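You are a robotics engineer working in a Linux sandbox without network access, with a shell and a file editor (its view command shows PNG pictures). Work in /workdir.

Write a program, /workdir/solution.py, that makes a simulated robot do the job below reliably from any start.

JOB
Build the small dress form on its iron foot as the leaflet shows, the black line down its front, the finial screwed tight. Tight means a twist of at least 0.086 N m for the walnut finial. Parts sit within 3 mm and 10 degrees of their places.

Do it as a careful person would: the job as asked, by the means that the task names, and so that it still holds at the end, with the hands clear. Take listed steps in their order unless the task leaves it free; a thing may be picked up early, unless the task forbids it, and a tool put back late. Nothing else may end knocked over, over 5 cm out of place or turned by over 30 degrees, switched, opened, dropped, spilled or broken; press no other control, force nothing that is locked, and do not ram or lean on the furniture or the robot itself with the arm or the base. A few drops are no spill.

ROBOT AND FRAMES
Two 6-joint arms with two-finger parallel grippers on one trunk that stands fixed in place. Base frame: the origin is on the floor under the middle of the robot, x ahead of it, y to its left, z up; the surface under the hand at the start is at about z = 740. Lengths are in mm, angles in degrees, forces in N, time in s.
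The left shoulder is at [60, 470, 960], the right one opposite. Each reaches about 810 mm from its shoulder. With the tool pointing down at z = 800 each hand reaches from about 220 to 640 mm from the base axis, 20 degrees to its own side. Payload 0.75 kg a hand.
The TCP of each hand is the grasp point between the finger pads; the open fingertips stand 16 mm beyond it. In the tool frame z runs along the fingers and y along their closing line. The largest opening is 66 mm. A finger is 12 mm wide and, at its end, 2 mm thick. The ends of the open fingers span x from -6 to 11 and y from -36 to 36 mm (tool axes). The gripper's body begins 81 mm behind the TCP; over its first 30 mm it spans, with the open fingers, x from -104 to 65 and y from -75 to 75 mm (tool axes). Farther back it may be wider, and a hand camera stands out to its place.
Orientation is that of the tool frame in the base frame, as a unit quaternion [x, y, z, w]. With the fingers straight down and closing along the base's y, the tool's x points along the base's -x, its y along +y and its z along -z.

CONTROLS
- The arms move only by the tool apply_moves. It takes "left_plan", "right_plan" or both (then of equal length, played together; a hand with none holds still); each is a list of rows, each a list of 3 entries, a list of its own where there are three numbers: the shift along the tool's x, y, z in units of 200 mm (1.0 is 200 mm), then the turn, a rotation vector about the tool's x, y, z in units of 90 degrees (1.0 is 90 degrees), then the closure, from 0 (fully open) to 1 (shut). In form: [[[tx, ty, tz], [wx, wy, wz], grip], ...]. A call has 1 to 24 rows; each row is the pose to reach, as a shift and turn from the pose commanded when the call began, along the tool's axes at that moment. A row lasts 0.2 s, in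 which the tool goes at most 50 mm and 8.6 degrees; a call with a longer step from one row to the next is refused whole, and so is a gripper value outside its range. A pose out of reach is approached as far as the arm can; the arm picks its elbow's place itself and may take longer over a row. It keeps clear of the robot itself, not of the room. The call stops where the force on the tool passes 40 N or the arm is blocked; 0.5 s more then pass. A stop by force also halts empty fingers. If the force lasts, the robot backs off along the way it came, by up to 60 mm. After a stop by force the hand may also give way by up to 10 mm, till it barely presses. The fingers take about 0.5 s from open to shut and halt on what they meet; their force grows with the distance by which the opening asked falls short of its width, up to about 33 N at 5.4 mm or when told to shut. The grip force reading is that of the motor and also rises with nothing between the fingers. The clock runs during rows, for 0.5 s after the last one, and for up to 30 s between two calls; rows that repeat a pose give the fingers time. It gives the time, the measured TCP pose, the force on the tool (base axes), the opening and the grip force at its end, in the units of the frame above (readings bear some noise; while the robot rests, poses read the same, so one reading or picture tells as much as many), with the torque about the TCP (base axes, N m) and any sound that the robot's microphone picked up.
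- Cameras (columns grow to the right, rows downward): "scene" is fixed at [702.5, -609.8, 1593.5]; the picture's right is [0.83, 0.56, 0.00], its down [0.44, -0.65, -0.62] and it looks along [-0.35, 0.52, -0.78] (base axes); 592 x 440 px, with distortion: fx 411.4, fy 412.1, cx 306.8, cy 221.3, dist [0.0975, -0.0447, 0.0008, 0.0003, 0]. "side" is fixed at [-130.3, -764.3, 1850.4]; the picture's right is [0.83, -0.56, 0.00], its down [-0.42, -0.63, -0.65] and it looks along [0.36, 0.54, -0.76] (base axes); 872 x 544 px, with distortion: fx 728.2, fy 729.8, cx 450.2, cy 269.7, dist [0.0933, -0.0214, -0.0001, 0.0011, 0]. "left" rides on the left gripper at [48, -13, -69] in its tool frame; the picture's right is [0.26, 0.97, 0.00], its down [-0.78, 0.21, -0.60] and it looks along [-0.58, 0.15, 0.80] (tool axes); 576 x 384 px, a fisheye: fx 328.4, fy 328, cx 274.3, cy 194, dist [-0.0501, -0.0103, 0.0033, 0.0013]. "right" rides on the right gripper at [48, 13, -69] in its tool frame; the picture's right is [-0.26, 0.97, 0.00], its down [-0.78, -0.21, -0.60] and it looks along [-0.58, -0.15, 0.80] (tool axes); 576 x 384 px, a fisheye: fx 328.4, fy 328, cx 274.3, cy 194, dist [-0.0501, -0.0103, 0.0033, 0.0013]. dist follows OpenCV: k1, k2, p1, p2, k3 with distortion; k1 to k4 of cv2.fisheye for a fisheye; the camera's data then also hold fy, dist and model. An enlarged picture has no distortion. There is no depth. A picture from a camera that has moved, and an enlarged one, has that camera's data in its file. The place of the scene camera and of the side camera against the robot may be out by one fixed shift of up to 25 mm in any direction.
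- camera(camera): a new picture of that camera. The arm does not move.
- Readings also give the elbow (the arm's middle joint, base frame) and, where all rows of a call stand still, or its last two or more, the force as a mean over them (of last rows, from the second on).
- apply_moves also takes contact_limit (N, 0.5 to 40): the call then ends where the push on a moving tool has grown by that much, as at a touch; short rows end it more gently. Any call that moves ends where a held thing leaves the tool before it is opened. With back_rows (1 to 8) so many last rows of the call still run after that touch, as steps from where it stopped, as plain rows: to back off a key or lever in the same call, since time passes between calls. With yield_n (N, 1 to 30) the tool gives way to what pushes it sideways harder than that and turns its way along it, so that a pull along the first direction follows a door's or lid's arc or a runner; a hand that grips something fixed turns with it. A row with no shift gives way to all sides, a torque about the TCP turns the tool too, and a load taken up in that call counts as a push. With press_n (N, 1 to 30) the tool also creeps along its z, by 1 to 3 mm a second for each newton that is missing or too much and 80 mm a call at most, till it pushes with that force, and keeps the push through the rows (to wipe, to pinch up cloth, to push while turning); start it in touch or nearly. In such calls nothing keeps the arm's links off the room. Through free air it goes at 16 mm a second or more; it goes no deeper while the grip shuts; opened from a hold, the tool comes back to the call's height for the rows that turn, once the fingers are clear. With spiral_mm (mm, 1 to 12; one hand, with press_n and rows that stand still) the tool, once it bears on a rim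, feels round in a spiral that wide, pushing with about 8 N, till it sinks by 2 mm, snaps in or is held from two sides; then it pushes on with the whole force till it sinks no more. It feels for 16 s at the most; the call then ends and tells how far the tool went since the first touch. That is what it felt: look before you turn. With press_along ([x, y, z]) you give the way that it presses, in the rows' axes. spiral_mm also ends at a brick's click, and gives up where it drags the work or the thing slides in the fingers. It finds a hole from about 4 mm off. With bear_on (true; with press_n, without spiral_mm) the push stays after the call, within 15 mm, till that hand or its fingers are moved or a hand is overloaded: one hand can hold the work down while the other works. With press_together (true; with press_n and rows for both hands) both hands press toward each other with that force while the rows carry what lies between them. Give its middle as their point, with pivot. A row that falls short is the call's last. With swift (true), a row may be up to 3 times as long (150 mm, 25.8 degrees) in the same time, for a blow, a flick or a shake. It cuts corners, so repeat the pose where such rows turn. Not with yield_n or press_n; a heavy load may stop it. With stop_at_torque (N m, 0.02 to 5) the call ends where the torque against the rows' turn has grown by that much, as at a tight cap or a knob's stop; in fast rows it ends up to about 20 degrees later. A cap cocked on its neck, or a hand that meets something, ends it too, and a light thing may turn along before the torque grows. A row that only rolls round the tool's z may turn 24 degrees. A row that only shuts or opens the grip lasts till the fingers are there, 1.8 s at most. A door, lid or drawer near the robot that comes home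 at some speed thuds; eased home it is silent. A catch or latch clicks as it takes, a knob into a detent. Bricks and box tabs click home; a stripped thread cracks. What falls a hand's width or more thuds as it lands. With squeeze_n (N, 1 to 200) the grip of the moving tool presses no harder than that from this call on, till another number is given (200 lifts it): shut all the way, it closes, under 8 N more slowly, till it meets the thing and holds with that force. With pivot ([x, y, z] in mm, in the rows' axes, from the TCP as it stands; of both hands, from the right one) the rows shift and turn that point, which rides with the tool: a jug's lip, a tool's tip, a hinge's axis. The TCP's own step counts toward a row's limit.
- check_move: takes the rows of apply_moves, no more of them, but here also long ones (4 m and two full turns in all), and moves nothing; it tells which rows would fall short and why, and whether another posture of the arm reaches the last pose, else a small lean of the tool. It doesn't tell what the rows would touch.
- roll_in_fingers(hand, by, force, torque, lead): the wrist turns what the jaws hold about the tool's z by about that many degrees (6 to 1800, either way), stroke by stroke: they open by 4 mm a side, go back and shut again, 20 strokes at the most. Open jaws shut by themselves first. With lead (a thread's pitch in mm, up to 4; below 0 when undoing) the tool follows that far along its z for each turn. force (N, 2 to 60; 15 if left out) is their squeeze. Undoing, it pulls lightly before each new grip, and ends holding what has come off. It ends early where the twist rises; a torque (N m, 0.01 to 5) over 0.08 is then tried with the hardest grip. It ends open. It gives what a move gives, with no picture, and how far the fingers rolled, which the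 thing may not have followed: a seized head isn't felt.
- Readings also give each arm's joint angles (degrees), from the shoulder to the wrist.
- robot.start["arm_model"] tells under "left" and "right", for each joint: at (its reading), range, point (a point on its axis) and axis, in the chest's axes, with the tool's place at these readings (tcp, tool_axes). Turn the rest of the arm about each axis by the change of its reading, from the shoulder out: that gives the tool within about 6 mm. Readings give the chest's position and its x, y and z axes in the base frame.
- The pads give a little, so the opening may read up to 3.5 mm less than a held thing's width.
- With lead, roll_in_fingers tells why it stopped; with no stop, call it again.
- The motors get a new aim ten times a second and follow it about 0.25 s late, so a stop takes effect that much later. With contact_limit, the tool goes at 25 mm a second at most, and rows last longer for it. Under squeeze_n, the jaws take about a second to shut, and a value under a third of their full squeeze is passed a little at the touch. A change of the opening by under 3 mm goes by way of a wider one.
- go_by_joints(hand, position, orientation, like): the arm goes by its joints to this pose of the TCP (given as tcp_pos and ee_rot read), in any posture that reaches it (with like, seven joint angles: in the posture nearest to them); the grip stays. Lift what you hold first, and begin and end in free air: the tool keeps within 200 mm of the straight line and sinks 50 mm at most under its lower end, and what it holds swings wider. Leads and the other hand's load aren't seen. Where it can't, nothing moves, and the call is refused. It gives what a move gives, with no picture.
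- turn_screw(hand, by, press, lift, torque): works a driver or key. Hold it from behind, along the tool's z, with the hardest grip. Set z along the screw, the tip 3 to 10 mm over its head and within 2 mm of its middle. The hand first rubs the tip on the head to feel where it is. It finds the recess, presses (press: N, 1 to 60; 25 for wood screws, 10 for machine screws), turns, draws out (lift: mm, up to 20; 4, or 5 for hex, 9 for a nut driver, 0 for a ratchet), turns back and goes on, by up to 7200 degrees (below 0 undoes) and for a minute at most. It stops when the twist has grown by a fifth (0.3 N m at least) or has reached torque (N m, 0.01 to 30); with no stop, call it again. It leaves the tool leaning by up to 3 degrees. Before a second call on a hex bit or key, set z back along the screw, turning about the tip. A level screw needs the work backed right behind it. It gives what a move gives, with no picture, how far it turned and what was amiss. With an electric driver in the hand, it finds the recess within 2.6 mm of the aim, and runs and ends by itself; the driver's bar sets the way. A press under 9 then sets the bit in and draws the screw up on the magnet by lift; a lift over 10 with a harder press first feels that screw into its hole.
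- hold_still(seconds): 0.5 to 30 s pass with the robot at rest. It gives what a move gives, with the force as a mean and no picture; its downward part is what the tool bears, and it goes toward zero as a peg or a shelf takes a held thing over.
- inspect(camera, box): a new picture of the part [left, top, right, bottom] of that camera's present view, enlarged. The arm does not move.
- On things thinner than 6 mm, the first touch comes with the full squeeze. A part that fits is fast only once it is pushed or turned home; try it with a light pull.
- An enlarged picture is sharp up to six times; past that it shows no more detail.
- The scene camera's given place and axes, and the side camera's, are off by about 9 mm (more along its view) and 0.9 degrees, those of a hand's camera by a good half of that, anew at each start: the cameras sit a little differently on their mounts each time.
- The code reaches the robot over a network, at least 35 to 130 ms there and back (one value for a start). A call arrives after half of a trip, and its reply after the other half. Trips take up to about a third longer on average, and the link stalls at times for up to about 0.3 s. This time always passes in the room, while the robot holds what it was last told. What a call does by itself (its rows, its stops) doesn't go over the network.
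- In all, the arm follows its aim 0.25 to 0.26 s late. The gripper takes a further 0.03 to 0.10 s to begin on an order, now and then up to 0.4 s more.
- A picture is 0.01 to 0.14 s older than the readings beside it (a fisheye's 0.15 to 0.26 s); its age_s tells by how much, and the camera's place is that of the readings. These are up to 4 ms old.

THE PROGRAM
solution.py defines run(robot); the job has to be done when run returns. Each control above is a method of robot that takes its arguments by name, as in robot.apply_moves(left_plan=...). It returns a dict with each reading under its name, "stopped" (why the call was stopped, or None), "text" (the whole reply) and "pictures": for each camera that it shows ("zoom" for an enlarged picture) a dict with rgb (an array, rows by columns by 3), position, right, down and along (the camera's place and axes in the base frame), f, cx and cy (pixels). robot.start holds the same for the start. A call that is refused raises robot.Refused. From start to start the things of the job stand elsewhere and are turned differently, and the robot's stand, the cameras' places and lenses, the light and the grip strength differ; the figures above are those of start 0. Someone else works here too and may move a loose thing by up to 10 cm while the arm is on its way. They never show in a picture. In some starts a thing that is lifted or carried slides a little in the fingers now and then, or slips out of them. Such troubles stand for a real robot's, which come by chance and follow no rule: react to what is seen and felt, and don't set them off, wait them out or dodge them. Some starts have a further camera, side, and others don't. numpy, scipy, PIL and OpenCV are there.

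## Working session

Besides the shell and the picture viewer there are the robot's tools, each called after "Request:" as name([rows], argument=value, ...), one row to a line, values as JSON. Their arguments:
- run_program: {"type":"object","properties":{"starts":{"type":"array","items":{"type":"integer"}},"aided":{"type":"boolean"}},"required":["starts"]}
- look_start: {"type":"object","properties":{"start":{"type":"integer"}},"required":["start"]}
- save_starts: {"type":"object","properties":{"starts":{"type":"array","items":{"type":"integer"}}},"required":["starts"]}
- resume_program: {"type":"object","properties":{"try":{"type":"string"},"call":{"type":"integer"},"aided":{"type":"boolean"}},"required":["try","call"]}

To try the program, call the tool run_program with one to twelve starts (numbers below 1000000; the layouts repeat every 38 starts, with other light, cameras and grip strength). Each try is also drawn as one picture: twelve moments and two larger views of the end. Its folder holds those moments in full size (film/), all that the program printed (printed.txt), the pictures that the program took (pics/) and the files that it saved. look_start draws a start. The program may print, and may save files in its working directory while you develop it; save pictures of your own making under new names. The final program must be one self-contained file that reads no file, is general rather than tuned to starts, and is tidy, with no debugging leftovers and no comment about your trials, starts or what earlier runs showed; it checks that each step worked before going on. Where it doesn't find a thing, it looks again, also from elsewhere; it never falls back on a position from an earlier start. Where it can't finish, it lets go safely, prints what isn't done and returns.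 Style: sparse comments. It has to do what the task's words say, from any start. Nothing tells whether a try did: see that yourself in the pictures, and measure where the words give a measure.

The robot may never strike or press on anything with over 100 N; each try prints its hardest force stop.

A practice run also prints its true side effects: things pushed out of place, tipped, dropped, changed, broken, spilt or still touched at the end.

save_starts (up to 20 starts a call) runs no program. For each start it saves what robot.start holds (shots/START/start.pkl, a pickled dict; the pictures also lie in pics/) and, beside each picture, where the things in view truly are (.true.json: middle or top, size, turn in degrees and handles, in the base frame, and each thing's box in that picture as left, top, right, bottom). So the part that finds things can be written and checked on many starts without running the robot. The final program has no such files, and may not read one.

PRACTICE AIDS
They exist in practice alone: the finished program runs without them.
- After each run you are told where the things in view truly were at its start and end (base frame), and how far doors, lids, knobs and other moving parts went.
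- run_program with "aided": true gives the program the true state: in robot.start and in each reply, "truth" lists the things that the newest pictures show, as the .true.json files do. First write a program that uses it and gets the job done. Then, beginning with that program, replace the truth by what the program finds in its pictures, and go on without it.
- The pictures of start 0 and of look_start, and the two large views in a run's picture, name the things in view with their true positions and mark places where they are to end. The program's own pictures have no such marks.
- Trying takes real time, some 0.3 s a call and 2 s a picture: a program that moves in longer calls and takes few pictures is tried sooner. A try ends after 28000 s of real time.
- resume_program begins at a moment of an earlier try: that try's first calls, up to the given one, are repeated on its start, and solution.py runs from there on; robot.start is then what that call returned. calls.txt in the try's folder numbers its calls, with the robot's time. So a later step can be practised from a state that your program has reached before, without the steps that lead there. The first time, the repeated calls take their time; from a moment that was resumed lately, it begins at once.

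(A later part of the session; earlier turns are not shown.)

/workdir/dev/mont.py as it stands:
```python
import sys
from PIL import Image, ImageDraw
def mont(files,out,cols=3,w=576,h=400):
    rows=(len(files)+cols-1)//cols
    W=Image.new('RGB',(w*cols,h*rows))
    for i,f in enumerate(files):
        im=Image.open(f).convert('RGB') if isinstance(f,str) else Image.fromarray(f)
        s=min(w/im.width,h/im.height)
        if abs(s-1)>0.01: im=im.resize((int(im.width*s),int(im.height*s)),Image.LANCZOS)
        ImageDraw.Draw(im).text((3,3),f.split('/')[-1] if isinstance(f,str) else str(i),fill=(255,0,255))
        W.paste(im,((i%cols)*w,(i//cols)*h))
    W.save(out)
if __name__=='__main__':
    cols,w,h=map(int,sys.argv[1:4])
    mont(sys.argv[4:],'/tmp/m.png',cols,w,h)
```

Request:
run_program(starts=[0,38,76,114])

```text
start 0: the program ran to its end; ended at 31 s after 20 calls; force stops 0; side effects: none; picture: runs/005_start0/film.png
truly, at the start (base frame, mm): black iron foot middle [522.0, -60.0, 763.0], turned -90.0 degrees; walnut column middle [375.0, 62.0, 781.0], turned 30.0 degrees; walnut hem plate middle [406.0, 267.0, 760.0], turned 85.0 degrees; linen hem section middle [433.0, -435.0, 765.0], turned 43.0 degrees; linen hip section middle [480.0, 83.0, 765.0], turned -113.0 degrees; linen belly section middle [578.0, -378.0, 765.0], turned 178.0 degrees; linen waist section middle [315.0, 297.0, 765.0], turned 48.0 degrees; linen rib section middle [597.0, -228.0, 765.0], turned -24.0 degrees; linen bust section middle [306.0, 53.0, 765.0], turned 85.0 degrees; linen shoulder section middle [353.0, -269.0, 765.0], turned -22.0 degrees; linen neck middle [551.0, -305.0, 769.0], turned 177.0 degrees; silver neck ring middle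 [373.0, -58.0, 754.0], turned -175.0 degrees; walnut finial middle [427.0, -23.0, 761.0], turned 56.0 degrees; dress form work board middle [462.0, -60.0, 744.0], turned -90.0 degrees
truly, at the end (base frame, mm): black iron foot middle [442.0, -151.0, 763.0], turned -90.0 degrees; walnut column middle [375.0, 62.0, 781.0], turned 30.0 degrees; walnut hem plate middle [405.0, 267.0, 760.0], turned 85.0 degrees; linen hem section middle [433.0, -435.0, 765.0], turned 42.0 degrees; linen hip section middle [480.0, 83.0, 765.0], turned -113.0 degrees; linen belly section middle [578.0, -378.0, 765.0], turned 178.0 degrees; linen waist section middle [315.0, 297.0, 765.0], turned 48.0 degrees; linen rib section middle [597.0, -228.0, 765.0], turned -24.0 degrees; linen bust section middle [306.0, 53.0, 765.0], turned 85.0 degrees; linen shoulder section middle [353.0, -269.0, 765.0], turned -22.0 degrees; linen neck middle [551.0, -305.0, 769.0], turned 177.0 degrees; silver neck ring middle [373.0, -58.0, 754.0], turned -175.0 degrees; walnut finial middle [427.0, -23.0, 761.0], turned 56.0 degrees; dress form work board middle [462.0, -60.0, 744.0], turned -90.0 degrees; dress form leaflet middle [802.0, -102.0, 873.0], turned -91.0 degrees
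518.0, -68.2, 840.6] [518.7 -62.8 842.4] [-1.6, -2.7, -0.1] 66.0 0.0 None
low 8.4 3.4 [522.6, -64.0, 805.5] [518.7 -62.8 802.4] [1.0, -0.1, 0.2] 66.0 0.2 None
STOP stopped in row 11 (right hand): the force on the tool changed by as much as was asked; the commanded pose now lies on the row's line, as far along as the tool got
touch 15.2 6.1 [521.3, -64.0, 783.4] [521.3 -64.  783.4] [0.1, -0.3, 1.1] 65.8 0.1 stopped in row 11 (right hand): the force on the tool changed by as much as was asked; the commanded pose now lies on the row's line, as far along as the tool got
time: 6.1
left_tcp_pos: [340.9, 91.7, 1021.3]
left_ee_rot: [0.004, 1.0, 0.008, -0.006]
left_wrist_force: [-0.2, -0.8, 0.8]
left_wrist_torque: [0.06, 0.03, -0.03]
left_width: 66.0
left_grip_force: 0.1
left_joint angles: [53.4, 23.8, 0.0, 64.1, 0.1, 93.3, 53.0]
left_elbow: [164.8, 329.1, 1210.0]
right_tcp_pos: [521.3, -64.0, 783.4]
right_ee_rot: [-0.337, 0.909, 0.083, 0.229]
right_wrist_force: [0.1, -0.3, 1.1]
right_wrist_torque: [0.04, 0.01, 0.01]
right_width: 65.8
right_grip_force: 0.1
right_joint angles: [41.6, 48.3, 0.0, 73.0, -1.3, 30.6, 1.7]
right_elbow: [257.0, -295.0, 1115.1]
right joints allow a turn about the tool's z of: [170.0, -170.0]
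chest position: [0.1, 0.1, 960.0]
chest axes: [[1.0, 0.0, 0.0], [0.0, 1.0, 0.0], [0.0, 0.0, 1.0]]
stopped in row 11 (right hand): the force on the tool changed by as much as was asked; the commanded pose now lies on the row's line, as far along as the tool got
shut 21.9 7.4 [520.7, -62.4, 784.7] [521.3 -64.  783.4] [0.6, -0.1, 0.3] 26.4 33.1 None
drag 34.7 9.2 [496.5, -86.0, 784.7] [496.3 -94.  783.4] [6.4, 6.6, -0.4] 26.4 33.3 None
drag 41.8 10.8 [471.4, -114.7, 784.6] [ 471.3 -124.   783.4] [6.4, 6.4, 0.7] 26.4 33.2 None
drag 47.9 12.4 [446.8, -145.1, 784.7] [ 446.3 -154.   783.4] [5.3, 6.2, -0.6] 26.4 33.3 None
lift 57.4 13.4 [441.4, -151.3, 784.7] [ 446.3 -154.   795.4] [3.5, 3.5, -4.3] 26.4 33.0 None
lift 61.4 14.4 [436.6, -157.0, 785.6] [ 446.3 -154.   807.4] [1.8, 3.3, -10.5] 26.4 33.4 None
lift 63.9 15.3 [435.5, -158.0, 796.7] [ 446.3 -154.   819.4] [2.3, 1.7, -12.2] 26.4 33.0 None
down 72.1 17.8 [441.4, -154.7, 784.7] [ 446.3 -154.   783.4] [-6.6, -4.6, 5.9] 26.4 32.7 None
open 75.4 18.9 [443.9, -153.0, 786.6] [ 446.3 -154.   783.4] [-1.1, -1.4, 1.8] 66.0 0.1 None
up 78.2 20.3 [440.2, -156.1, 874.9] [ 446.3 -154.   883.4] [-0.3, 0.2, -1.3] 66.0 0.1 None
hold 92.3 30.8 [441.2, -155.7, 878.0] [ 446.3 -154.   883.4] [0.6, 0.2, -1.0] 66.0 0.1 None

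start 38: the program ran to its end; ended at 31 s after 20 calls; force stops 0; side effects: none; picture: runs/005_start38/film.png
truly, at the start (base frame, mm): black iron foot middle [522.0, -60.0, 763.0], turned -90.0 degrees; walnut column middle [375.0, 62.0, 781.0], turned 30.0 degrees; walnut hem plate middle [406.0, 267.0, 760.0], turned 85.0 degrees; linen hem section middle [433.0, -435.0, 765.0], turned 43.0 degrees; linen hip section middle [480.0, 83.0, 765.0], turned -113.0 degrees; linen belly section middle [578.0, -378.0, 765.0], turned 178.0 degrees; linen waist section middle [315.0, 297.0, 765.0], turned 48.0 degrees; linen rib section middle [597.0, -228.0, 765.0], turned -24.0 degrees; linen bust section middle [306.0, 53.0, 765.0], turned 85.0 degrees; linen shoulder section middle [353.0, -269.0, 765.0], turned -22.0 degrees; linen neck middle [551.0, -305.0, 769.0], turned 177.0 degrees; silver neck ring middle [373.0, -58.0, 754.0], turned -175.0 degrees; walnut finial middle [427.0, -23.0, 761.0], turned 56.0 degrees; dress form work board middle [462.0, -60.0, 744.0], turned -90.0 degrees
truly, at the end (base frame, mm): black iron foot middle [444.0, -146.0, 763.0], turned -89.0 degrees; walnut column middle [375.0, 62.0, 781.0], turned 30.0 degrees; walnut hem plate middle [405.0, 267.0, 760.0], turned 85.0 degrees; linen hem section middle [433.0, -435.0, 765.0], turned 42.0 degrees; linen hip section middle [480.0, 83.0, 765.0], turned -113.0 degrees; linen belly section middle [578.0, -378.0, 765.0], turned 178.0 degrees; linen waist section middle [315.0, 297.0, 765.0], turned 48.0 degrees; linen rib section middle [597.0, -228.0, 765.0], turned -24.0 degrees; linen bust section middle [306.0, 53.0, 765.0], turned 85.0 degrees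; linen shoulder section middle [353.0, -269.0, 765.0], turned -22.0 degrees; linen neck middle [551.0, -305.0, 769.0], turned 177.0 degrees; silver neck ring middle [373.0, -58.0, 754.0], turned -175.0 degrees; walnut finial middle [427.0, -23.0, 761.0], turned 56.0 degrees; dress form work board middle [462.0, -60.0, 744.0], turned -90.0 degrees; dress form leaflet middle [802.0, -102.0, 873.0], turned -91.0 degrees
force on the tool changed by as much as was asked; the commanded pose now lies on the row's line, as far along as the tool got
touch 13.3 6.1 [521.5, -64.6, 783.9] [521.5 -64.6 783.9] [0.0, 1.2, 0.5] 66.0 0.0 stopped in row 10 (right hand): the force on the tool changed by as much as was asked; the commanded pose now lies on the row's line, as far along as the tool got
time: 6.1
left_tcp_pos: [282.1, 63.2, 1042.6]
left_ee_rot: [0.003, 1.0, 0.008, -0.005]
left_wrist_force: [0.8, -0.2, 0.8]
left_wrist_torque: [0.0, 0.0, -0.01]
left_width: 66.0
left_grip_force: 0.0
left_joint angles: [61.3, 22.2, 0.0, 62.6, 0.1, 96.3, 61.0]
left_elbow: [141.0, 322.1, 1215.0]
right_tcp_pos: [521.5, -64.6, 783.9]
right_ee_rot: [-0.339, 0.908, 0.081, 0.231]
right_wrist_force: [0.0, 1.2, 0.5]
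right_wrist_torque: [0.03, 0.01, 0.01]
right_width: 66.0
right_grip_force: 0.0
right_joint angles: [41.6, 48.2, 0.0, 73.1, -1.6, 30.5, 1.8]
right_elbow: [256.9, -295.0, 1115.9]
right joints allow a turn about the tool's z of: [170.0, -170.0]
chest position: [0.1, 0.1, 959.9]
chest axes: [[1.0, 0.0, 0.0], [0.0, 1.0, 0.0], [0.0, 0.0, 1.0]]
stopped in row 10 (right hand): the force on the tool changed by as much as was asked; the commanded pose now lies on the row's line, as far along as the tool got
shut 19.9 7.5 [519.1, -62.4, 784.9] [521.5 -64.6 783.9] [-1.0, 0.6, -0.5] 26.4 23.7 None
drag 32.6 9.4 [496.4, -86.1, 788.0] [496.5 -94.6 783.9] [3.8, 4.6, 3.1] 19.5 23.7 None
drag 39.0 11.0 [472.7, -115.6, 788.5] [ 471.5 -124.6  783.9] [6.6, 7.3, 0.2] 15.5 24.0 None
drag 46.7 12.6 [449.2, -144.8, 788.5] [ 446.5 -154.6  783.9] [5.0, 6.7, -0.8] 15.5 24.6 None
lift 57.0 14.0 [443.5, -151.4, 788.9] [ 446.5 -154.6  795.9] [3.7, 4.1, -5.2] 15.5 23.6 None
lift 62.1 14.9 [438.1, -156.8, 789.0] [ 446.5 -154.6  807.9] [2.7, 2.2, -9.9] 15.5 23.7 None
lift 65.4 15.9 [436.2, -159.7, 797.6] [ 446.5 -154.6  819.9] [2.1, 2.4, -12.4] 15.5 24.0 None
STOP stopped in row 8 (right hand): the held thing left the tool; the commanded pose is now the measured one
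down 71.7 18.1 [443.7, -154.4, 799.8] [ 443.7 -154.4  799.8] [0.6, 1.0, -0.2] 0.0 19.1 stopped in row 8 (right hand): the held thing left the tool; the commanded pose is now the measured one
open 74.7 19.4 [443.8, -153.9, 800.0] [ 443.7 -154.4  799.8] [1.5, 1.3, -0.4] 65.7 0.0 None
up 78.1 20.9 [440.6, -156.6, 889.9] [ 443.7 -154.4  899.8] [1.4, -0.1, -1.9] 65.7 0.1 None
hold 91.4 31.4 [441.6, -155.4, 893.4] [ 443.7 -154.4  899.8] [0.2, -0.6, -1.1] 65.7 0.2 None

start 76: the program ran to its end; ended at 32 s after 20 calls; force stops 0; side effects: none; picture: runs/005_start76/film.png
truly, at the start (base frame, mm): black iron foot middle [522.0, -60.0, 763.0], turned -90.0 degrees; walnut column middle [375.0, 62.0, 781.0], turned 30.0 degrees; walnut hem plate middle [406.0, 267.0, 760.0], turned 85.0 degrees; linen hem section middle [433.0, -435.0, 765.0], turned 43.0 degrees; linen hip section middle [480.0, 83.0, 765.0], turned -113.0 degrees; linen belly section middle [578.0, -378.0, 765.0], turned 178.0 degrees; linen waist section middle [315.0, 297.0, 765.0], turned 48.0 degrees; linen rib section middle [597.0, -228.0, 765.0], turned -24.0 degrees; linen bust section middle [306.0, 53.0, 765.0], turned 85.0 degrees; linen shoulder section middle [353.0, -269.0, 765.0], turned -22.0 degrees; linen neck middle [551.0, -305.0, 769.0], turned 177.0 degrees; silver neck ring middle [373.0, -58.0, 754.0], turned -175.0 degrees; walnut finial middle [427.0, -23.0, 761.0], turned 56.0 degrees; dress form work board middle [462.0, -60.0, 744.0], turned -90.0 degrees
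truly, at the end (base frame, mm): black iron foot middle [442.0, -149.0, 763.0], turned -89.0 degrees; walnut column middle [375.0, 62.0, 781.0], turned 30.0 degrees; walnut hem plate middle [405.0, 267.0, 760.0], turned 85.0 degrees; linen hem section middle [433.0, -435.0, 765.0], turned 42.0 degrees; linen hip section middle [480.0, 83.0, 765.0], turned -113.0 degrees; linen belly section middle [578.0, -378.0, 765.0], turned 178.0 degrees; linen waist section middle [315.0, 297.0, 765.0], turned 48.0 degrees; linen rib section middle [597.0, -228.0, 765.0], turned -24.0 degrees; linen bust section middle [306.0, 53.0, 765.0], turned 85.0 degrees; linen shoulder section middle [353.0, -269.0, 765.0], turned -22.0 degrees; linen neck middle [551.0, -305.0, 769.0], turned 177.0 degrees; silver neck ring middle [373.0, -58.0, 754.0], turned -175.0 degrees; walnut finial middle [427.0, -23.0, 761.0], turned 56.0 degrees; dress form work board middle [462.0, -60.0, 744.0], turned -90.0 degrees; dress form leaflet middle [802.0, -102.0, 873.0], turned -91.0 degrees
3, 841.4] [518.7 -62.8 842.4] [-1.9, -2.5, 0.2] 65.9 0.0 None
low 7.7 3.4 [523.7, -63.9, 806.9] [518.7 -62.8 802.4] [0.4, 0.7, 0.8] 65.9 0.1 None
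STOP stopped in row 11 (right hand): the force on the tool changed by as much as was asked; the commanded pose now lies on the row's line, as far along as the tool got
touch 13.8 6.2 [521.1, -62.8, 783.6] [521.1 -62.8 783.6] [-1.5, -0.7, 3.8] 65.9 0.0 stopped in row 11 (right hand): the force on the tool changed by as much as was asked; the commanded pose now lies on the row's line, as far along as the tool got
time: 6.2
left_tcp_pos: [340.8, 94.4, 1040.4]
left_ee_rot: [0.003, 1.0, 0.008, -0.006]
left_wrist_force: [0.8, -1.5, -0.4]
left_wrist_torque: [0.03, -0.01, -0.03]
left_width: 65.9
left_grip_force: 0.0
left_joint angles: [53.2, 23.4, 0.0, 61.1, 0.0, 96.5, 52.8]
left_elbow: [163.9, 330.8, 1211.8]
right_tcp_pos: [521.1, -62.8, 783.6]
right_ee_rot: [-0.341, 0.907, 0.082, 0.231]
right_wrist_force: [-1.5, -0.7, 3.8]
right_wrist_torque: [0.05, 0.09, 0.11]
right_width: 65.9
right_grip_force: 0.0
right_joint angles: [41.7, 48.3, 0.0, 72.9, -1.6, 30.5, 1.6]
right_elbow: [257.0, -295.0, 1115.0]
right joints allow a turn about the tool's z of: [170.0, -170.0]
chest position: [-0.1, -0.0, 960.0]
chest axes: [[1.0, 0.0, 0.0001], [0.0, 1.0, 0.0], [-0.0001, 0.0, 1.0]]
stopped in row 11 (right hand): the force on the tool changed by as much as was asked; the commanded pose now lies on the row's line, as far along as the tool got
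shut 20.7 7.6 [520.9, -62.5, 784.8] [521.1 -62.8 783.6] [-1.4, -1.8, 1.6] 26.6 20.4 None
drag 32.5 9.4 [496.6, -85.4, 784.8] [496.1 -92.8 783.6] [6.6, 6.5, 0.0] 26.6 19.8 None
drag 39.6 11.0 [471.0, -114.4, 784.6] [ 471.1 -122.8  783.6] [5.2, 7.2, -0.7] 26.6 20.0 None
drag 47.3 12.6 [446.4, -144.1, 784.7] [ 446.1 -152.8  783.6] [5.3, 6.5, 0.9] 26.6 20.3 None
lift 57.2 13.8 [441.4, -150.2, 784.9] [ 446.1 -152.8  795.6] [4.1, 3.1, -4.6] 26.6 20.0 None
lift 62.2 14.8 [437.8, -155.5, 790.8] [ 446.1 -152.8  807.6] [2.0, 1.5, -11.2] 15.5 20.0 None
lift 64.8 15.8 [436.2, -157.4, 797.4] [ 446.1 -152.8  819.6] [1.5, 0.9, -12.0] 15.8 19.9 None
down 73.3 18.3 [442.7, -153.1, 789.6] [ 446.1 -152.8  783.6] [-9.3, -8.0, 10.0] 15.8 20.4 None
open 77.9 19.7 [444.7, -151.4, 788.1] [ 446.1 -152.8  783.6] [-1.2, -0.3, 0.6] 65.9 0.0 None
up 80.1 21.1 [443.1, -153.0, 875.6] [ 446.1 -152.8  883.6] [-0.1, 0.9, -1.5] 65.9 0.2 None
hold 92.3 31.6 [444.2, -152.4, 878.8] [ 446.1 -152.8  883.6] [0.4, 0.7, -0.4] 65.9 0.0 None

start 114: the program ran to its end; ended at 32 s after 20 calls; force stops 0; side effects: none; picture: runs/005_start114/film.png
truly, at the start (base frame, mm): black iron foot middle [522.0, -60.0, 763.0], turned -90.0 degrees; walnut column middle [375.0, 62.0, 781.0], turned 30.0 degrees; walnut hem plate middle [406.0, 267.0, 760.0], turned 85.0 degrees; linen hem section middle [433.0, -435.0, 765.0], turned 43.0 degrees; linen hip section middle [480.0, 83.0, 765.0], turned -113.0 degrees; linen belly section middle [578.0, -378.0, 765.0], turned 178.0 degrees; linen waist section middle [315.0, 297.0, 765.0], turned 48.0 degrees; linen rib section middle [597.0, -228.0, 765.0], turned -24.0 degrees; linen bust section middle [306.0, 53.0, 765.0], turned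 85.0 degrees; linen shoulder section middle [353.0, -269.0, 765.0], turned -22.0 degrees; linen neck middle [551.0, -305.0, 769.0], turned 177.0 degrees; silver neck ring middle [373.0, -58.0, 754.0], turned -175.0 degrees; walnut finial middle [427.0, -23.0, 761.0], turned 56.0 degrees; dress form work board middle [462.0, -60.0, 744.0], turned -90.0 degrees
truly, at the end (base frame, mm): black iron foot middle [443.0, -146.0, 763.0], turned -88.0 degrees; walnut column middle [375.0, 62.0, 781.0], turned 30.0 degrees; walnut hem plate middle [405.0, 267.0, 760.0], turned 85.0 degrees; linen hem section middle [433.0, -435.0, 765.0], turned 42.0 degrees; linen hip section middle [480.0, 83.0, 765.0], turned -113.0 degrees; linen belly section middle [578.0, -378.0, 765.0], turned 178.0 degrees; linen waist section middle [315.0, 297.0, 765.0], turned 48.0 degrees; linen rib section middle [597.0, -228.0, 765.0], turned -24.0 degrees; linen bust section middle [306.0, 53.0, 765.0], turned 85.0 degrees; linen shoulder section middle [353.0, -269.0, 765.0], turned -22.0 degrees; linen neck middle [551.0, -305.0, 769.0], turned 177.0 degrees; silver neck ring middle [373.0, -58.0, 754.0], turned -175.0 degrees; walnut finial middle [427.0, -23.0, 761.0], turned 56.0 degrees; dress form work board middle [462.0, -60.0, 744.0], turned -90.0 degrees; dress form leaflet middle [802.0, -102.0, 873.0], turned -91.0 degrees
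5, -66.4, 842.1] [518.7 -62.8 842.4] [-2.3, -2.4, -0.3] 65.9 0.0 None
low 9.4 3.3 [521.5, -62.0, 808.7] [518.7 -62.8 802.4] [0.7, 0.2, 2.1] 65.9 0.0 None
STOP stopped in row 11 (right hand): the force on the tool changed by as much as was asked; the commanded pose now lies on the row's line, as far along as the tool got
touch 15.5 6.2 [520.8, -62.7, 783.8] [520.8 -62.7 783.8] [0.4, 1.4, 1.7] 65.9 0.1 stopped in row 11 (right hand): the force on the tool changed by as much as was asked; the commanded pose now lies on the row's line, as far along as the tool got
time: 6.2
left_tcp_pos: [344.6, 75.8, 1031.1]
left_ee_rot: [0.003, 1.0, 0.009, -0.006]
left_wrist_force: [-0.5, -0.6, 0.3]
left_wrist_torque: [0.01, 0.04, 0.03]
left_width: 65.9
left_grip_force: 0.0
left_joint angles: [54.2, 27.8, 0.0, 55.9, 0.0, 97.7, 53.9]
left_elbow: [173.1, 313.9, 1197.8]
right_tcp_pos: [520.8, -62.7, 783.8]
right_ee_rot: [-0.343, 0.907, 0.084, 0.231]
right_wrist_force: [0.4, 1.4, 1.7]
right_wrist_torque: [0.08, 0.05, 0.01]
right_width: 65.9
right_grip_force: 0.1
right_joint angles: [41.6, 48.3, 0.0, 72.9, -1.0, 30.3, 1.0]
right_elbow: [257.0, -295.1, 1115.1]
right joints allow a turn about the tool's z of: [170.0, -170.0]
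chest position: [-0.0, -0.1, 960.0]
chest axes: [[1.0, 0.0, 0.0001], [0.0, 1.0, 0.0], [-0.0001, 0.0, 1.0]]
stopped in row 11 (right hand): the force on the tool changed by as much as was asked; the commanded pose now lies on the row's line, as far along as the tool got
shut 22.2 7.4 [519.1, -61.6, 784.9] [520.8 -62.7 783.8] [1.2, 2.7, 0.4] 26.2 32.1 None
drag 34.3 9.2 [494.2, -86.6, 784.9] [495.8 -92.7 783.8] [6.0, 8.2, -0.2] 26.2 31.6 None
drag 40.4 10.8 [468.0, -116.9, 784.8] [ 470.8 -122.7  783.8] [5.7, 6.4, -0.2] 26.2 31.6 None
drag 48.3 12.4 [444.3, -145.2, 788.4] [ 445.8 -152.7  783.8] [5.9, 6.0, -1.7] 15.4 32.0 None
lift 58.2 13.6 [440.0, -150.8, 788.6] [ 445.8 -152.7  795.8] [3.6, 4.7, -6.8] 15.4 32.3 None
lift 63.6 14.6 [434.6, -157.1, 788.9] [ 445.8 -152.7  807.8] [2.7, 2.8, -12.1] 15.4 32.3 None
lift 67.1 15.6 [433.4, -159.0, 798.4] [ 445.8 -152.7  819.8] [2.1, 2.1, -12.1] 15.4 32.5 None
down 76.3 18.1 [439.9, -154.5, 788.6] [ 445.8 -152.7  783.8] [-6.7, -5.5, 4.9] 15.4 31.6 None
open 80.4 19.5 [441.7, -152.7, 789.1] [ 445.8 -152.7  783.8] [-1.1, -1.3, 0.8] 65.9 0.0 None
up 82.5 20.9 [439.8, -154.5, 877.6] [ 445.8 -152.7  883.8] [0.7, 1.0, -1.9] 65.9 0.0 None
hold 96.0 31.5 [441.4, -153.9, 880.5] [ 445.8 -152.7  883.8] [0.2, 0.5, -1.7] 65.9 0.0 None
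```

```bash
cd /workdir; for d in runs/00[5-8]*; do echo $d; grep -v -E '^(left|right_|chest|time)' $d/printed.txt | cut -c1-200; done; python3 dev/mont.py 6 320 300 runs/00[5-8]*/pics/*zoom.png
```

```text
runs/005_start0
1797980678.903461
above 4.1 2.2 [518.0, -68.2, 840.6] [518.7 -62.8 842.4] [-1.6, -2.7, -0.1] 66.0 0.0 None
low 8.4 3.4 [522.6, -64.0, 805.5] [518.7 -62.8 802.4] [1.0, -0.1, 0.2] 66.0 0.2 None
STOP stopped in row 11 (right hand): the force on the tool changed by as much as was asked; the commanded pose now lies on the row's line, as far along as the tool got
touch 15.2 6.1 [521.3, -64.0, 783.4] [521.3 -64.  783.4] [0.1, -0.3, 1.1] 65.8 0.1 stopped in row 11 (right hand): the force on the tool changed by as much as was asked; the commanded pose now lies on
right joints allow a turn about the tool's z of: [170.0, -170.0]
stopped in row 11 (right hand): the force on the tool changed by as much as was asked; the commanded pose now lies on the row's line, as far along as the tool got
shut 21.9 7.4 [520.7, -62.4, 784.7] [521.3 -64.  783.4] [0.6, -0.1, 0.3] 26.4 33.1 None
drag 34.7 9.2 [496.5, -86.0, 784.7] [496.3 -94.  783.4] [6.4, 6.6, -0.4] 26.4 33.3 None
drag 41.8 10.8 [471.4, -114.7, 784.6] [ 471.3 -124.   783.4] [6.4, 6.4, 0.7] 26.4 33.2 None
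drag 47.9 12.4 [446.8, -145.1, 784.7] [ 446.3 -154.   783.4] [5.3, 6.2, -0.6] 26.4 33.3 None
lift 57.4 13.4 [441.4, -151.3, 784.7] [ 446.3 -154.   795.4] [3.5, 3.5, -4.3] 26.4 33.0 None
lift 61.4 14.4 [436.6, -157.0, 785.6] [ 446.3 -154.   807.4] [1.8, 3.3, -10.5] 26.4 33.4 None
lift 63.9 15.3 [435.5, -158.0, 796.7] [ 446.3 -154.   819.4] [2.3, 1.7, -12.2] 26.4 33.0 None
down 72.1 17.8 [441.4, -154.7, 784.7] [ 446.3 -154.   783.4] [-6.6, -4.6, 5.9] 26.4 32.7 None
open 75.4 18.9 [443.9, -153.0, 786.6] [ 446.3 -154.   783.4] [-1.1, -1.4, 1.8] 66.0 0.1 None
up 78.2 20.3 [440.2, -156.1, 874.9] [ 446.3 -154.   883.4] [-0.3, 0.2, -1.3] 66.0 0.1 None
hold 92.3 30.8 [441.2, -155.7, 878.0] [ 446.3 -154.   883.4] [0.6, 0.2, -1.0] 66.0 0.1 None
runs/005_start114
1797980681.8973806
above 3.4 2.2 [517.5, -66.4, 842.1] [518.7 -62.8 842.4] [-2.3, -2.4, -0.3] 65.9 0.0 None
low 9.4 3.3 [521.5, -62.0, 808.7] [518.7 -62.8 802.4] [0.7, 0.2, 2.1] 65.9 0.0 None
STOP stopped in row 11 (right hand): the force on the tool changed by as much as was asked; the commanded pose now lies on the row's line, as far along as the tool got
touch 15.5 6.2 [520.8, -62.7, 783.8] [520.8 -62.7 783.8] [0.4, 1.4, 1.7] 65.9 0.1 stopped in row 11 (right hand): the force on the tool changed by as much as was asked; the commanded pose now lies on 
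right joints allow a turn about the tool's z of: [170.0, -170.0]
stopped in row 11 (right hand): the force on the tool changed by as much as was asked; the commanded pose now lies on the row's line, as far along as the tool got
shut 22.2 7.4 [519.1, -61.6, 784.9] [520.8 -62.7 783.8] [1.2, 2.7, 0.4] 26.2 32.1 None
drag 34.3 9.2 [494.2, -86.6, 784.9] [495.8 -92.7 783.8] [6.0, 8.2, -0.2] 26.2 31.6 None
drag 40.4 10.8 [468.0, -116.9, 784.8] [ 470.8 -122.7  783.8] [5.7, 6.4, -0.2] 26.2 31.6 None
drag 48.3 12.4 [444.3, -145.2, 788.4] [ 445.8 -152.7  783.8] [5.9, 6.0, -1.7] 15.4 32.0 None
lift 58.2 13.6 [440.0, -150.8, 788.6] [ 445.8 -152.7  795.8] [3.6, 4.7, -6.8] 15.4 32.3 None
lift 63.6 14.6 [434.6, -157.1, 788.9] [ 445.8 -152.7  807.8] [2.7, 2.8, -12.1] 15.4 32.3 None
lift 67.1 15.6 [433.4, -159.0, 798.4] [ 445.8 -152.7  819.8] [2.1, 2.1, -12.1] 15.4 32.5 None
down 76.3 18.1 [439.9, -154.5, 788.6] [ 445.8 -152.7  783.8] [-6.7, -5.5, 4.9] 15.4 31.6 None
open 80.4 19.5 [441.7, -152.7, 789.1] [ 445.8 -152.7  783.8] [-1.1, -1.3, 0.8] 65.9 0.0 None
up 82.5 20.9 [439.8, -154.5, 877.6] [ 445.8 -152.7  883.8] [0.7, 1.0, -1.9] 65.9 0.0 None
hold 96.0 31.5 [441.4, -153.9, 880.5] [ 445.8 -152.7  883.8] [0.2, 0.5, -1.7] 65.9 0.0 None
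runs/005_start38
1797980681.629685
above 3.9 2.4 [518.7, -66.3, 839.6] [518.7 -62.8 842.4] [-2.9, -1.9, 0.9] 66.0 0.1 None
low 8.5 3.5 [522.1, -63.8, 807.6] [518.7 -62.8 802.4] [-0.1, -0.6, 0.3] 66.0 0.2 None
STOP stopped in row 10 (right hand): the force on the tool changed by as much as was asked; the commanded pose now lies on the row's line, as far along as the tool got
touch 13.3 6.1 [521.5, -64.6, 783.9] [521.5 -64.6 783.9] [0.0, 1.2, 0.5] 66.0 0.0 stopped in row 10 (right hand): the force on the tool changed by as much as was asked; the commanded pose now lies on 
right joints allow a turn about the tool's z of: [170.0, -170.0]
stopped in row 10 (right hand): the force on the tool changed by as much as was asked; the commanded pose now lies on the row's line, as far along as the tool got
shut 19.9 7.5 [519.1, -62.4, 784.9] [521.5 -64.6 783.9] [-1.0, 0.6, -0.5] 26.4 23.7 None
drag 32.6 9.4 [496.4, -86.1, 788.0] [496.5 -94.6 783.9] [3.8, 4.6, 3.1] 19.5 23.7 None
drag 39.0 11.0 [472.7, -115.6, 788.5] [ 471.5 -124.6  783.9] [6.6, 7.3, 0.2] 15.5 24.0 None
drag 46.7 12.6 [449.2, -144.8, 788.5] [ 446.5 -154.6  783.9] [5.0, 6.7, -0.8] 15.5 24.6 None
lift 57.0 14.0 [443.5, -151.4, 788.9] [ 446.5 -154.6  795.9] [3.7, 4.1, -5.2] 15.5 23.6 None
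lift 62.1 14.9 [438.1, -156.8, 789.0] [ 446.5 -154.6  807.9] [2.7, 2.2, -9.9] 15.5 23.7 None
lift 65.4 15.9 [436.2, -159.7, 797.6] [ 446.5 -154.6  819.9] [2.1, 2.4, -12.4] 15.5 24.0 None
STOP stopped in row 8 (right hand): the held thing left the tool; the commanded pose is now the measured one
down 71.7 18.1 [443.7, -154.4, 799.8] [ 443.7 -154.4  799.8] [0.6, 1.0, -0.2] 0.0 19.1 stopped in row 8 (right hand): the held thing left the tool; the commanded pose is now the measured one
open 74.7 19.4 [443.8, -153.9, 800.0] [ 443.7 -154.4  799.8] [1.5, 1.3, -0.4] 65.7 0.0 None
up 78.1 20.9 [440.6, -156.6, 889.9] [ 443.7 -154.4  899.8] [1.4, -0.1, -1.9] 65.7 0.1 None
hold 91.4 31.4 [441.6, -155.4, 893.4] [ 443.7 -154.4  899.8] [0.2, -0.6, -1.1] 65.7 0.2 None
runs/005_start76
1797980682.136541
above 3.2 2.3 [520.4, -67.3, 841.4] [518.7 -62.8 842.4] [-1.9, -2.5, 0.2] 65.9 0.0 None
low 7.7 3.4 [523.7, -63.9, 806.9] [518.7 -62.8 802.4] [0.4, 0.7, 0.8] 65.9 0.1 None
STOP stopped in row 11 (right hand): the force on the tool changed by as much as was asked; the commanded pose now lies on the row's line, as far along as the tool got
touch 13.8 6.2 [521.1, -62.8, 783.6] [521.1 -62.8 783.6] [-1.5, -0.7, 3.8] 65.9 0.0 stopped in row 11 (right hand): the force on the tool changed by as much as was asked; the commanded pose now lies o
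right joints allow a turn about the tool's z of: [170.0, -170.0]
stopped in row 11 (right hand): the force on the tool changed by as much as was asked; the commanded pose now lies on the row's line, as far along as the tool got
shut 20.7 7.6 [520.9, -62.5, 784.8] [521.1 -62.8 783.6] [-1.4, -1.8, 1.6] 26.6 20.4 None
drag 32.5 9.4 [496.6, -85.4, 784.8] [496.1 -92.8 783.6] [6.6, 6.5, 0.0] 26.6 19.8 None
drag 39.6 11.0 [471.0, -114.4, 784.6] [ 471.1 -122.8  783.6] [5.2, 7.2, -0.7] 26.6 20.0 None
drag 47.3 12.6 [446.4, -144.1, 784.7] [ 446.1 -152.8  783.6] [5.3, 6.5, 0.9] 26.6 20.3 None
lift 57.2 13.8 [441.4, -150.2, 784.9] [ 446.1 -152.8  795.6] [4.1, 3.1, -4.6] 26.6 20.0 None
lift 62.2 14.8 [437.8, -155.5, 790.8] [ 446.1 -152.8  807.6] [2.0, 1.5, -11.2] 15.5 20.0 None
lift 64.8 15.8 [436.2, -157.4, 797.4] [ 446.1 -152.8  819.6] [1.5, 0.9, -12.0] 15.8 19.9 None
down 73.3 18.3 [442.7, -153.1, 789.6] [ 446.1 -152.8  783.6] [-9.3, -8.0, 10.0] 15.8 20.4 None
open 77.9 19.7 [444.7, -151.4, 788.1] [ 446.1 -152.8  783.6] [-1.2, -0.3, 0.6] 65.9 0.0 None
up 80.1 21.1 [443.1, -153.0, 875.6] [ 446.1 -152.8  883.6] [-0.1, 0.9, -1.5] 65.9 0.2 None
hold 92.3 31.6 [444.2, -152.4, 878.8] [ 446.1 -152.8  883.6] [0.4, 0.7, -0.4] 65.9 0.0 None
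```

View /tmp/m.png

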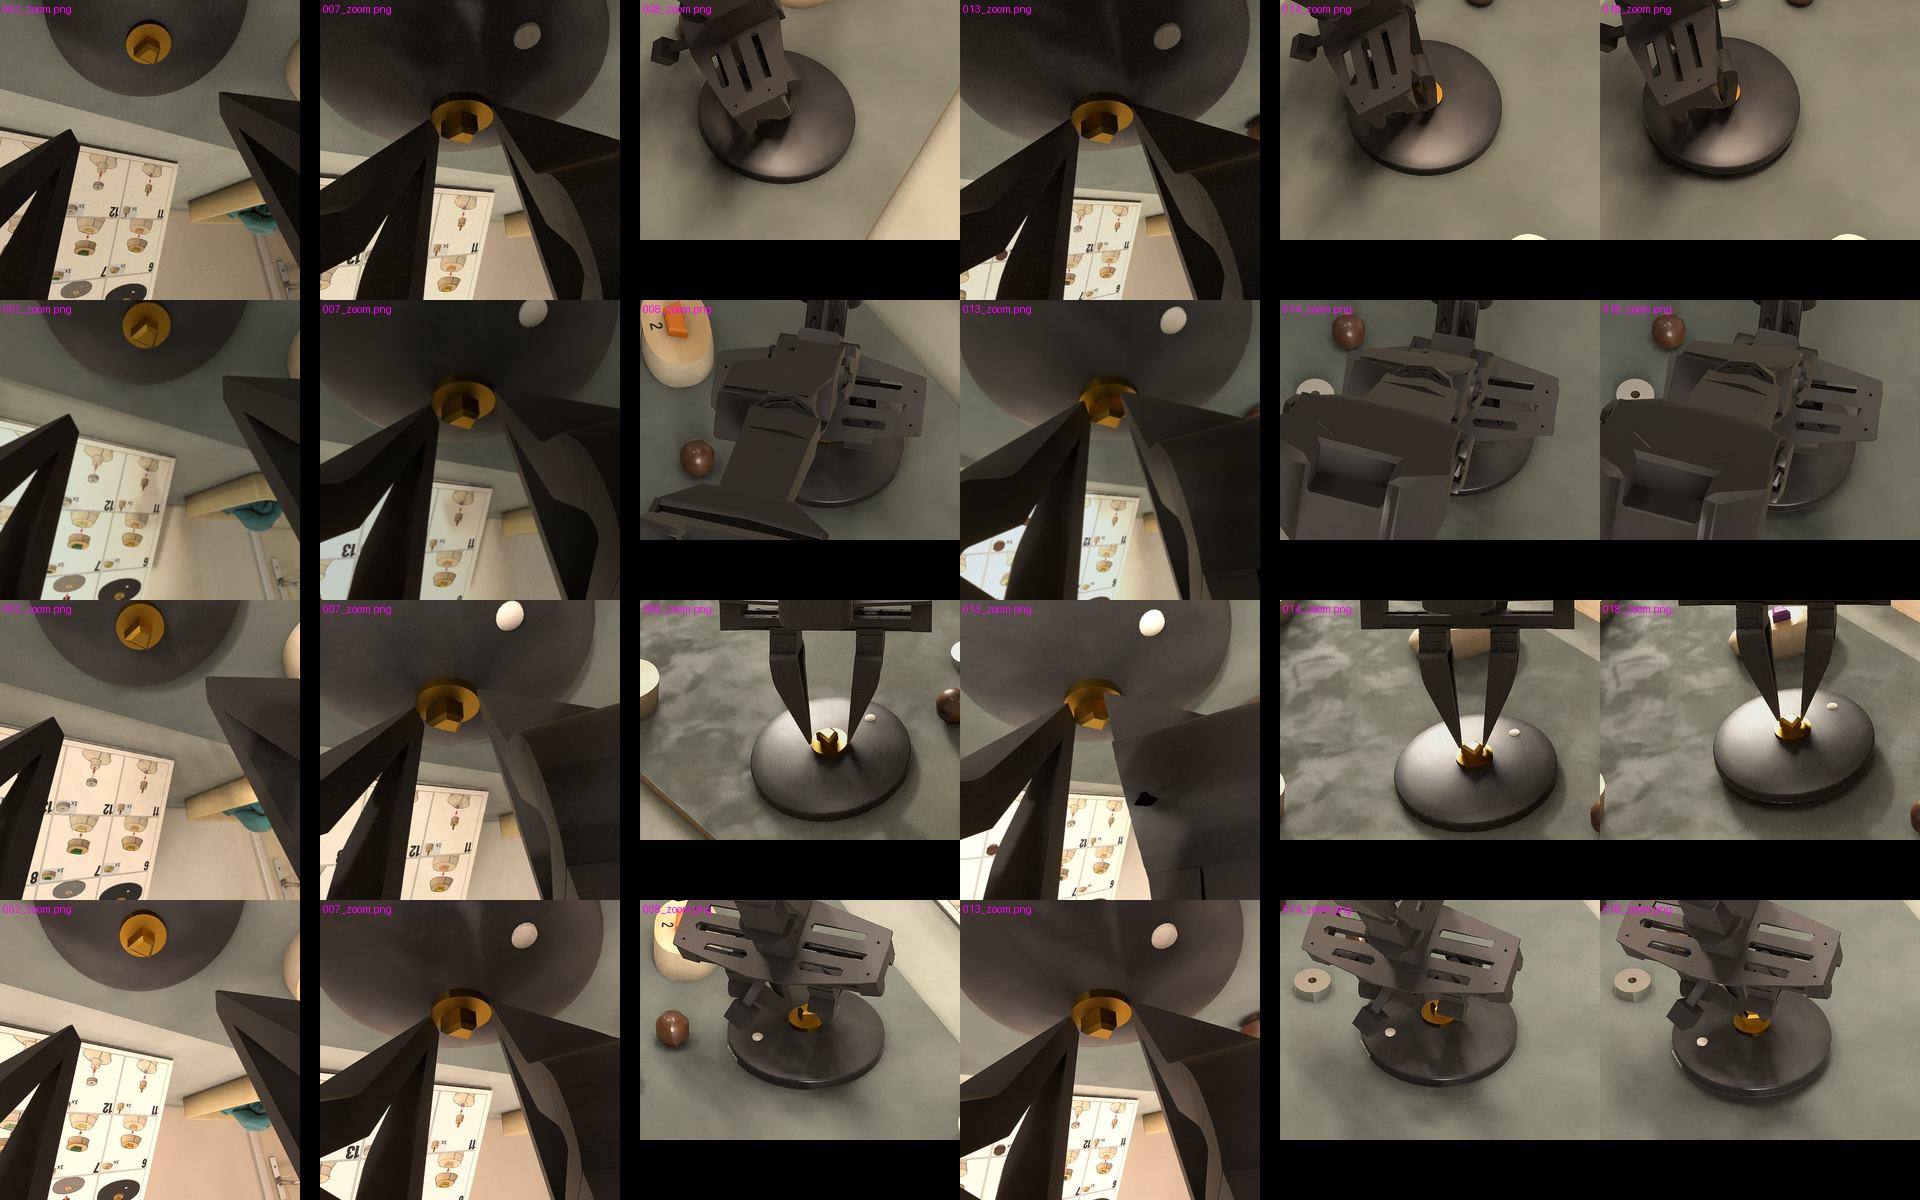

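```bash
cd /workdir/runs/004_start0/pics && python3 ../../../dev/mont.py 4 480 480 098_zoom.png 115_zoom.png 119_zoom.png 108_zoom.png 229_zoom.png 239_zoom.png 332_zoom.png 187_zoom.png 051_zoom.png 173_zoom.png 281_zoom.png 225_zoom.png
```

```text
Traceback (most recent call last):
  File "/workdir/runs/004_start0/pics/../../../dev/mont.py", line 15, in <module>
    mont(sys.argv[4:],'/tmp/m.png',cols,w,h)
    ~~~~^^^^^^^^^^^^^^^^^^^^^^^^^^^^^^^^^^^^
  File "/workdir/runs/004_start0/pics/../../../dev/mont.py", line 7, in mont
    im=Image.open(f).convert('RGB') if isinstance(f,str) else Image.fromarray(f)
       ~~~~~~~~~~^^^
FileNotFoundError: [Errno 2] No such file or directory: '119_zoom.png'
```

View /tmp/m.png

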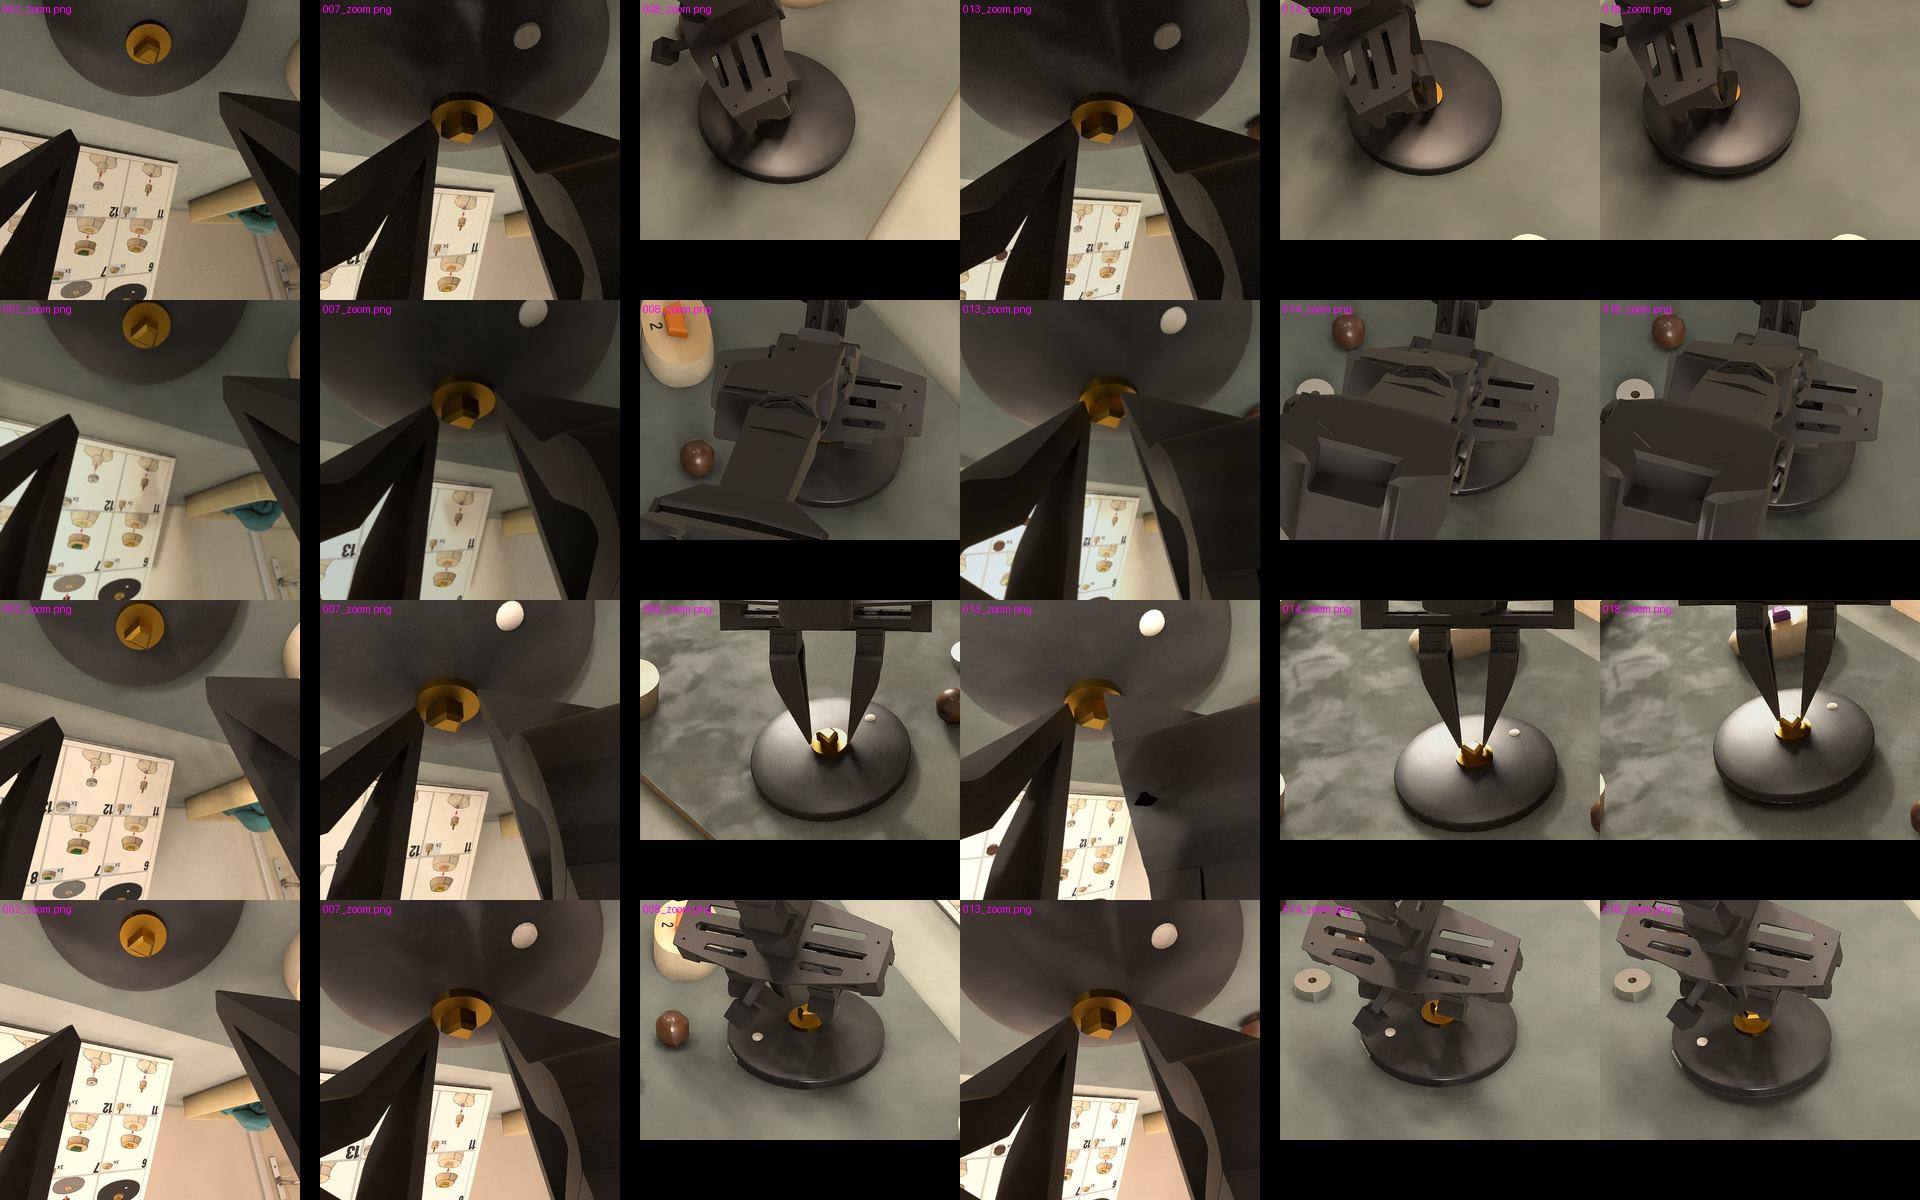

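```bash
cd /workdir && rm /tmp/m.png; python3 -c "
import pickle,sys
sys.path.insert(0,'dev')
from mont import mont
S=pickle.load(open('runs/004_start0/shots.pkl','rb'))[26:]
g=lambda n,i:[s for s in S if s['tag']==n][i]['rgb'][::-1,::-1][60:-60,60:-60].copy()
mont([g('neck',0),g('neck',3),g('neck',1),g('neck',2),g('finial',0),g('finial',2),g('column',0),g('foot',1),g('hem',3),g('shoulder',4),g('plate',0),g('ring',5)],'/tmp/m.png',4,456,456)"
```

```text
(no output)
```

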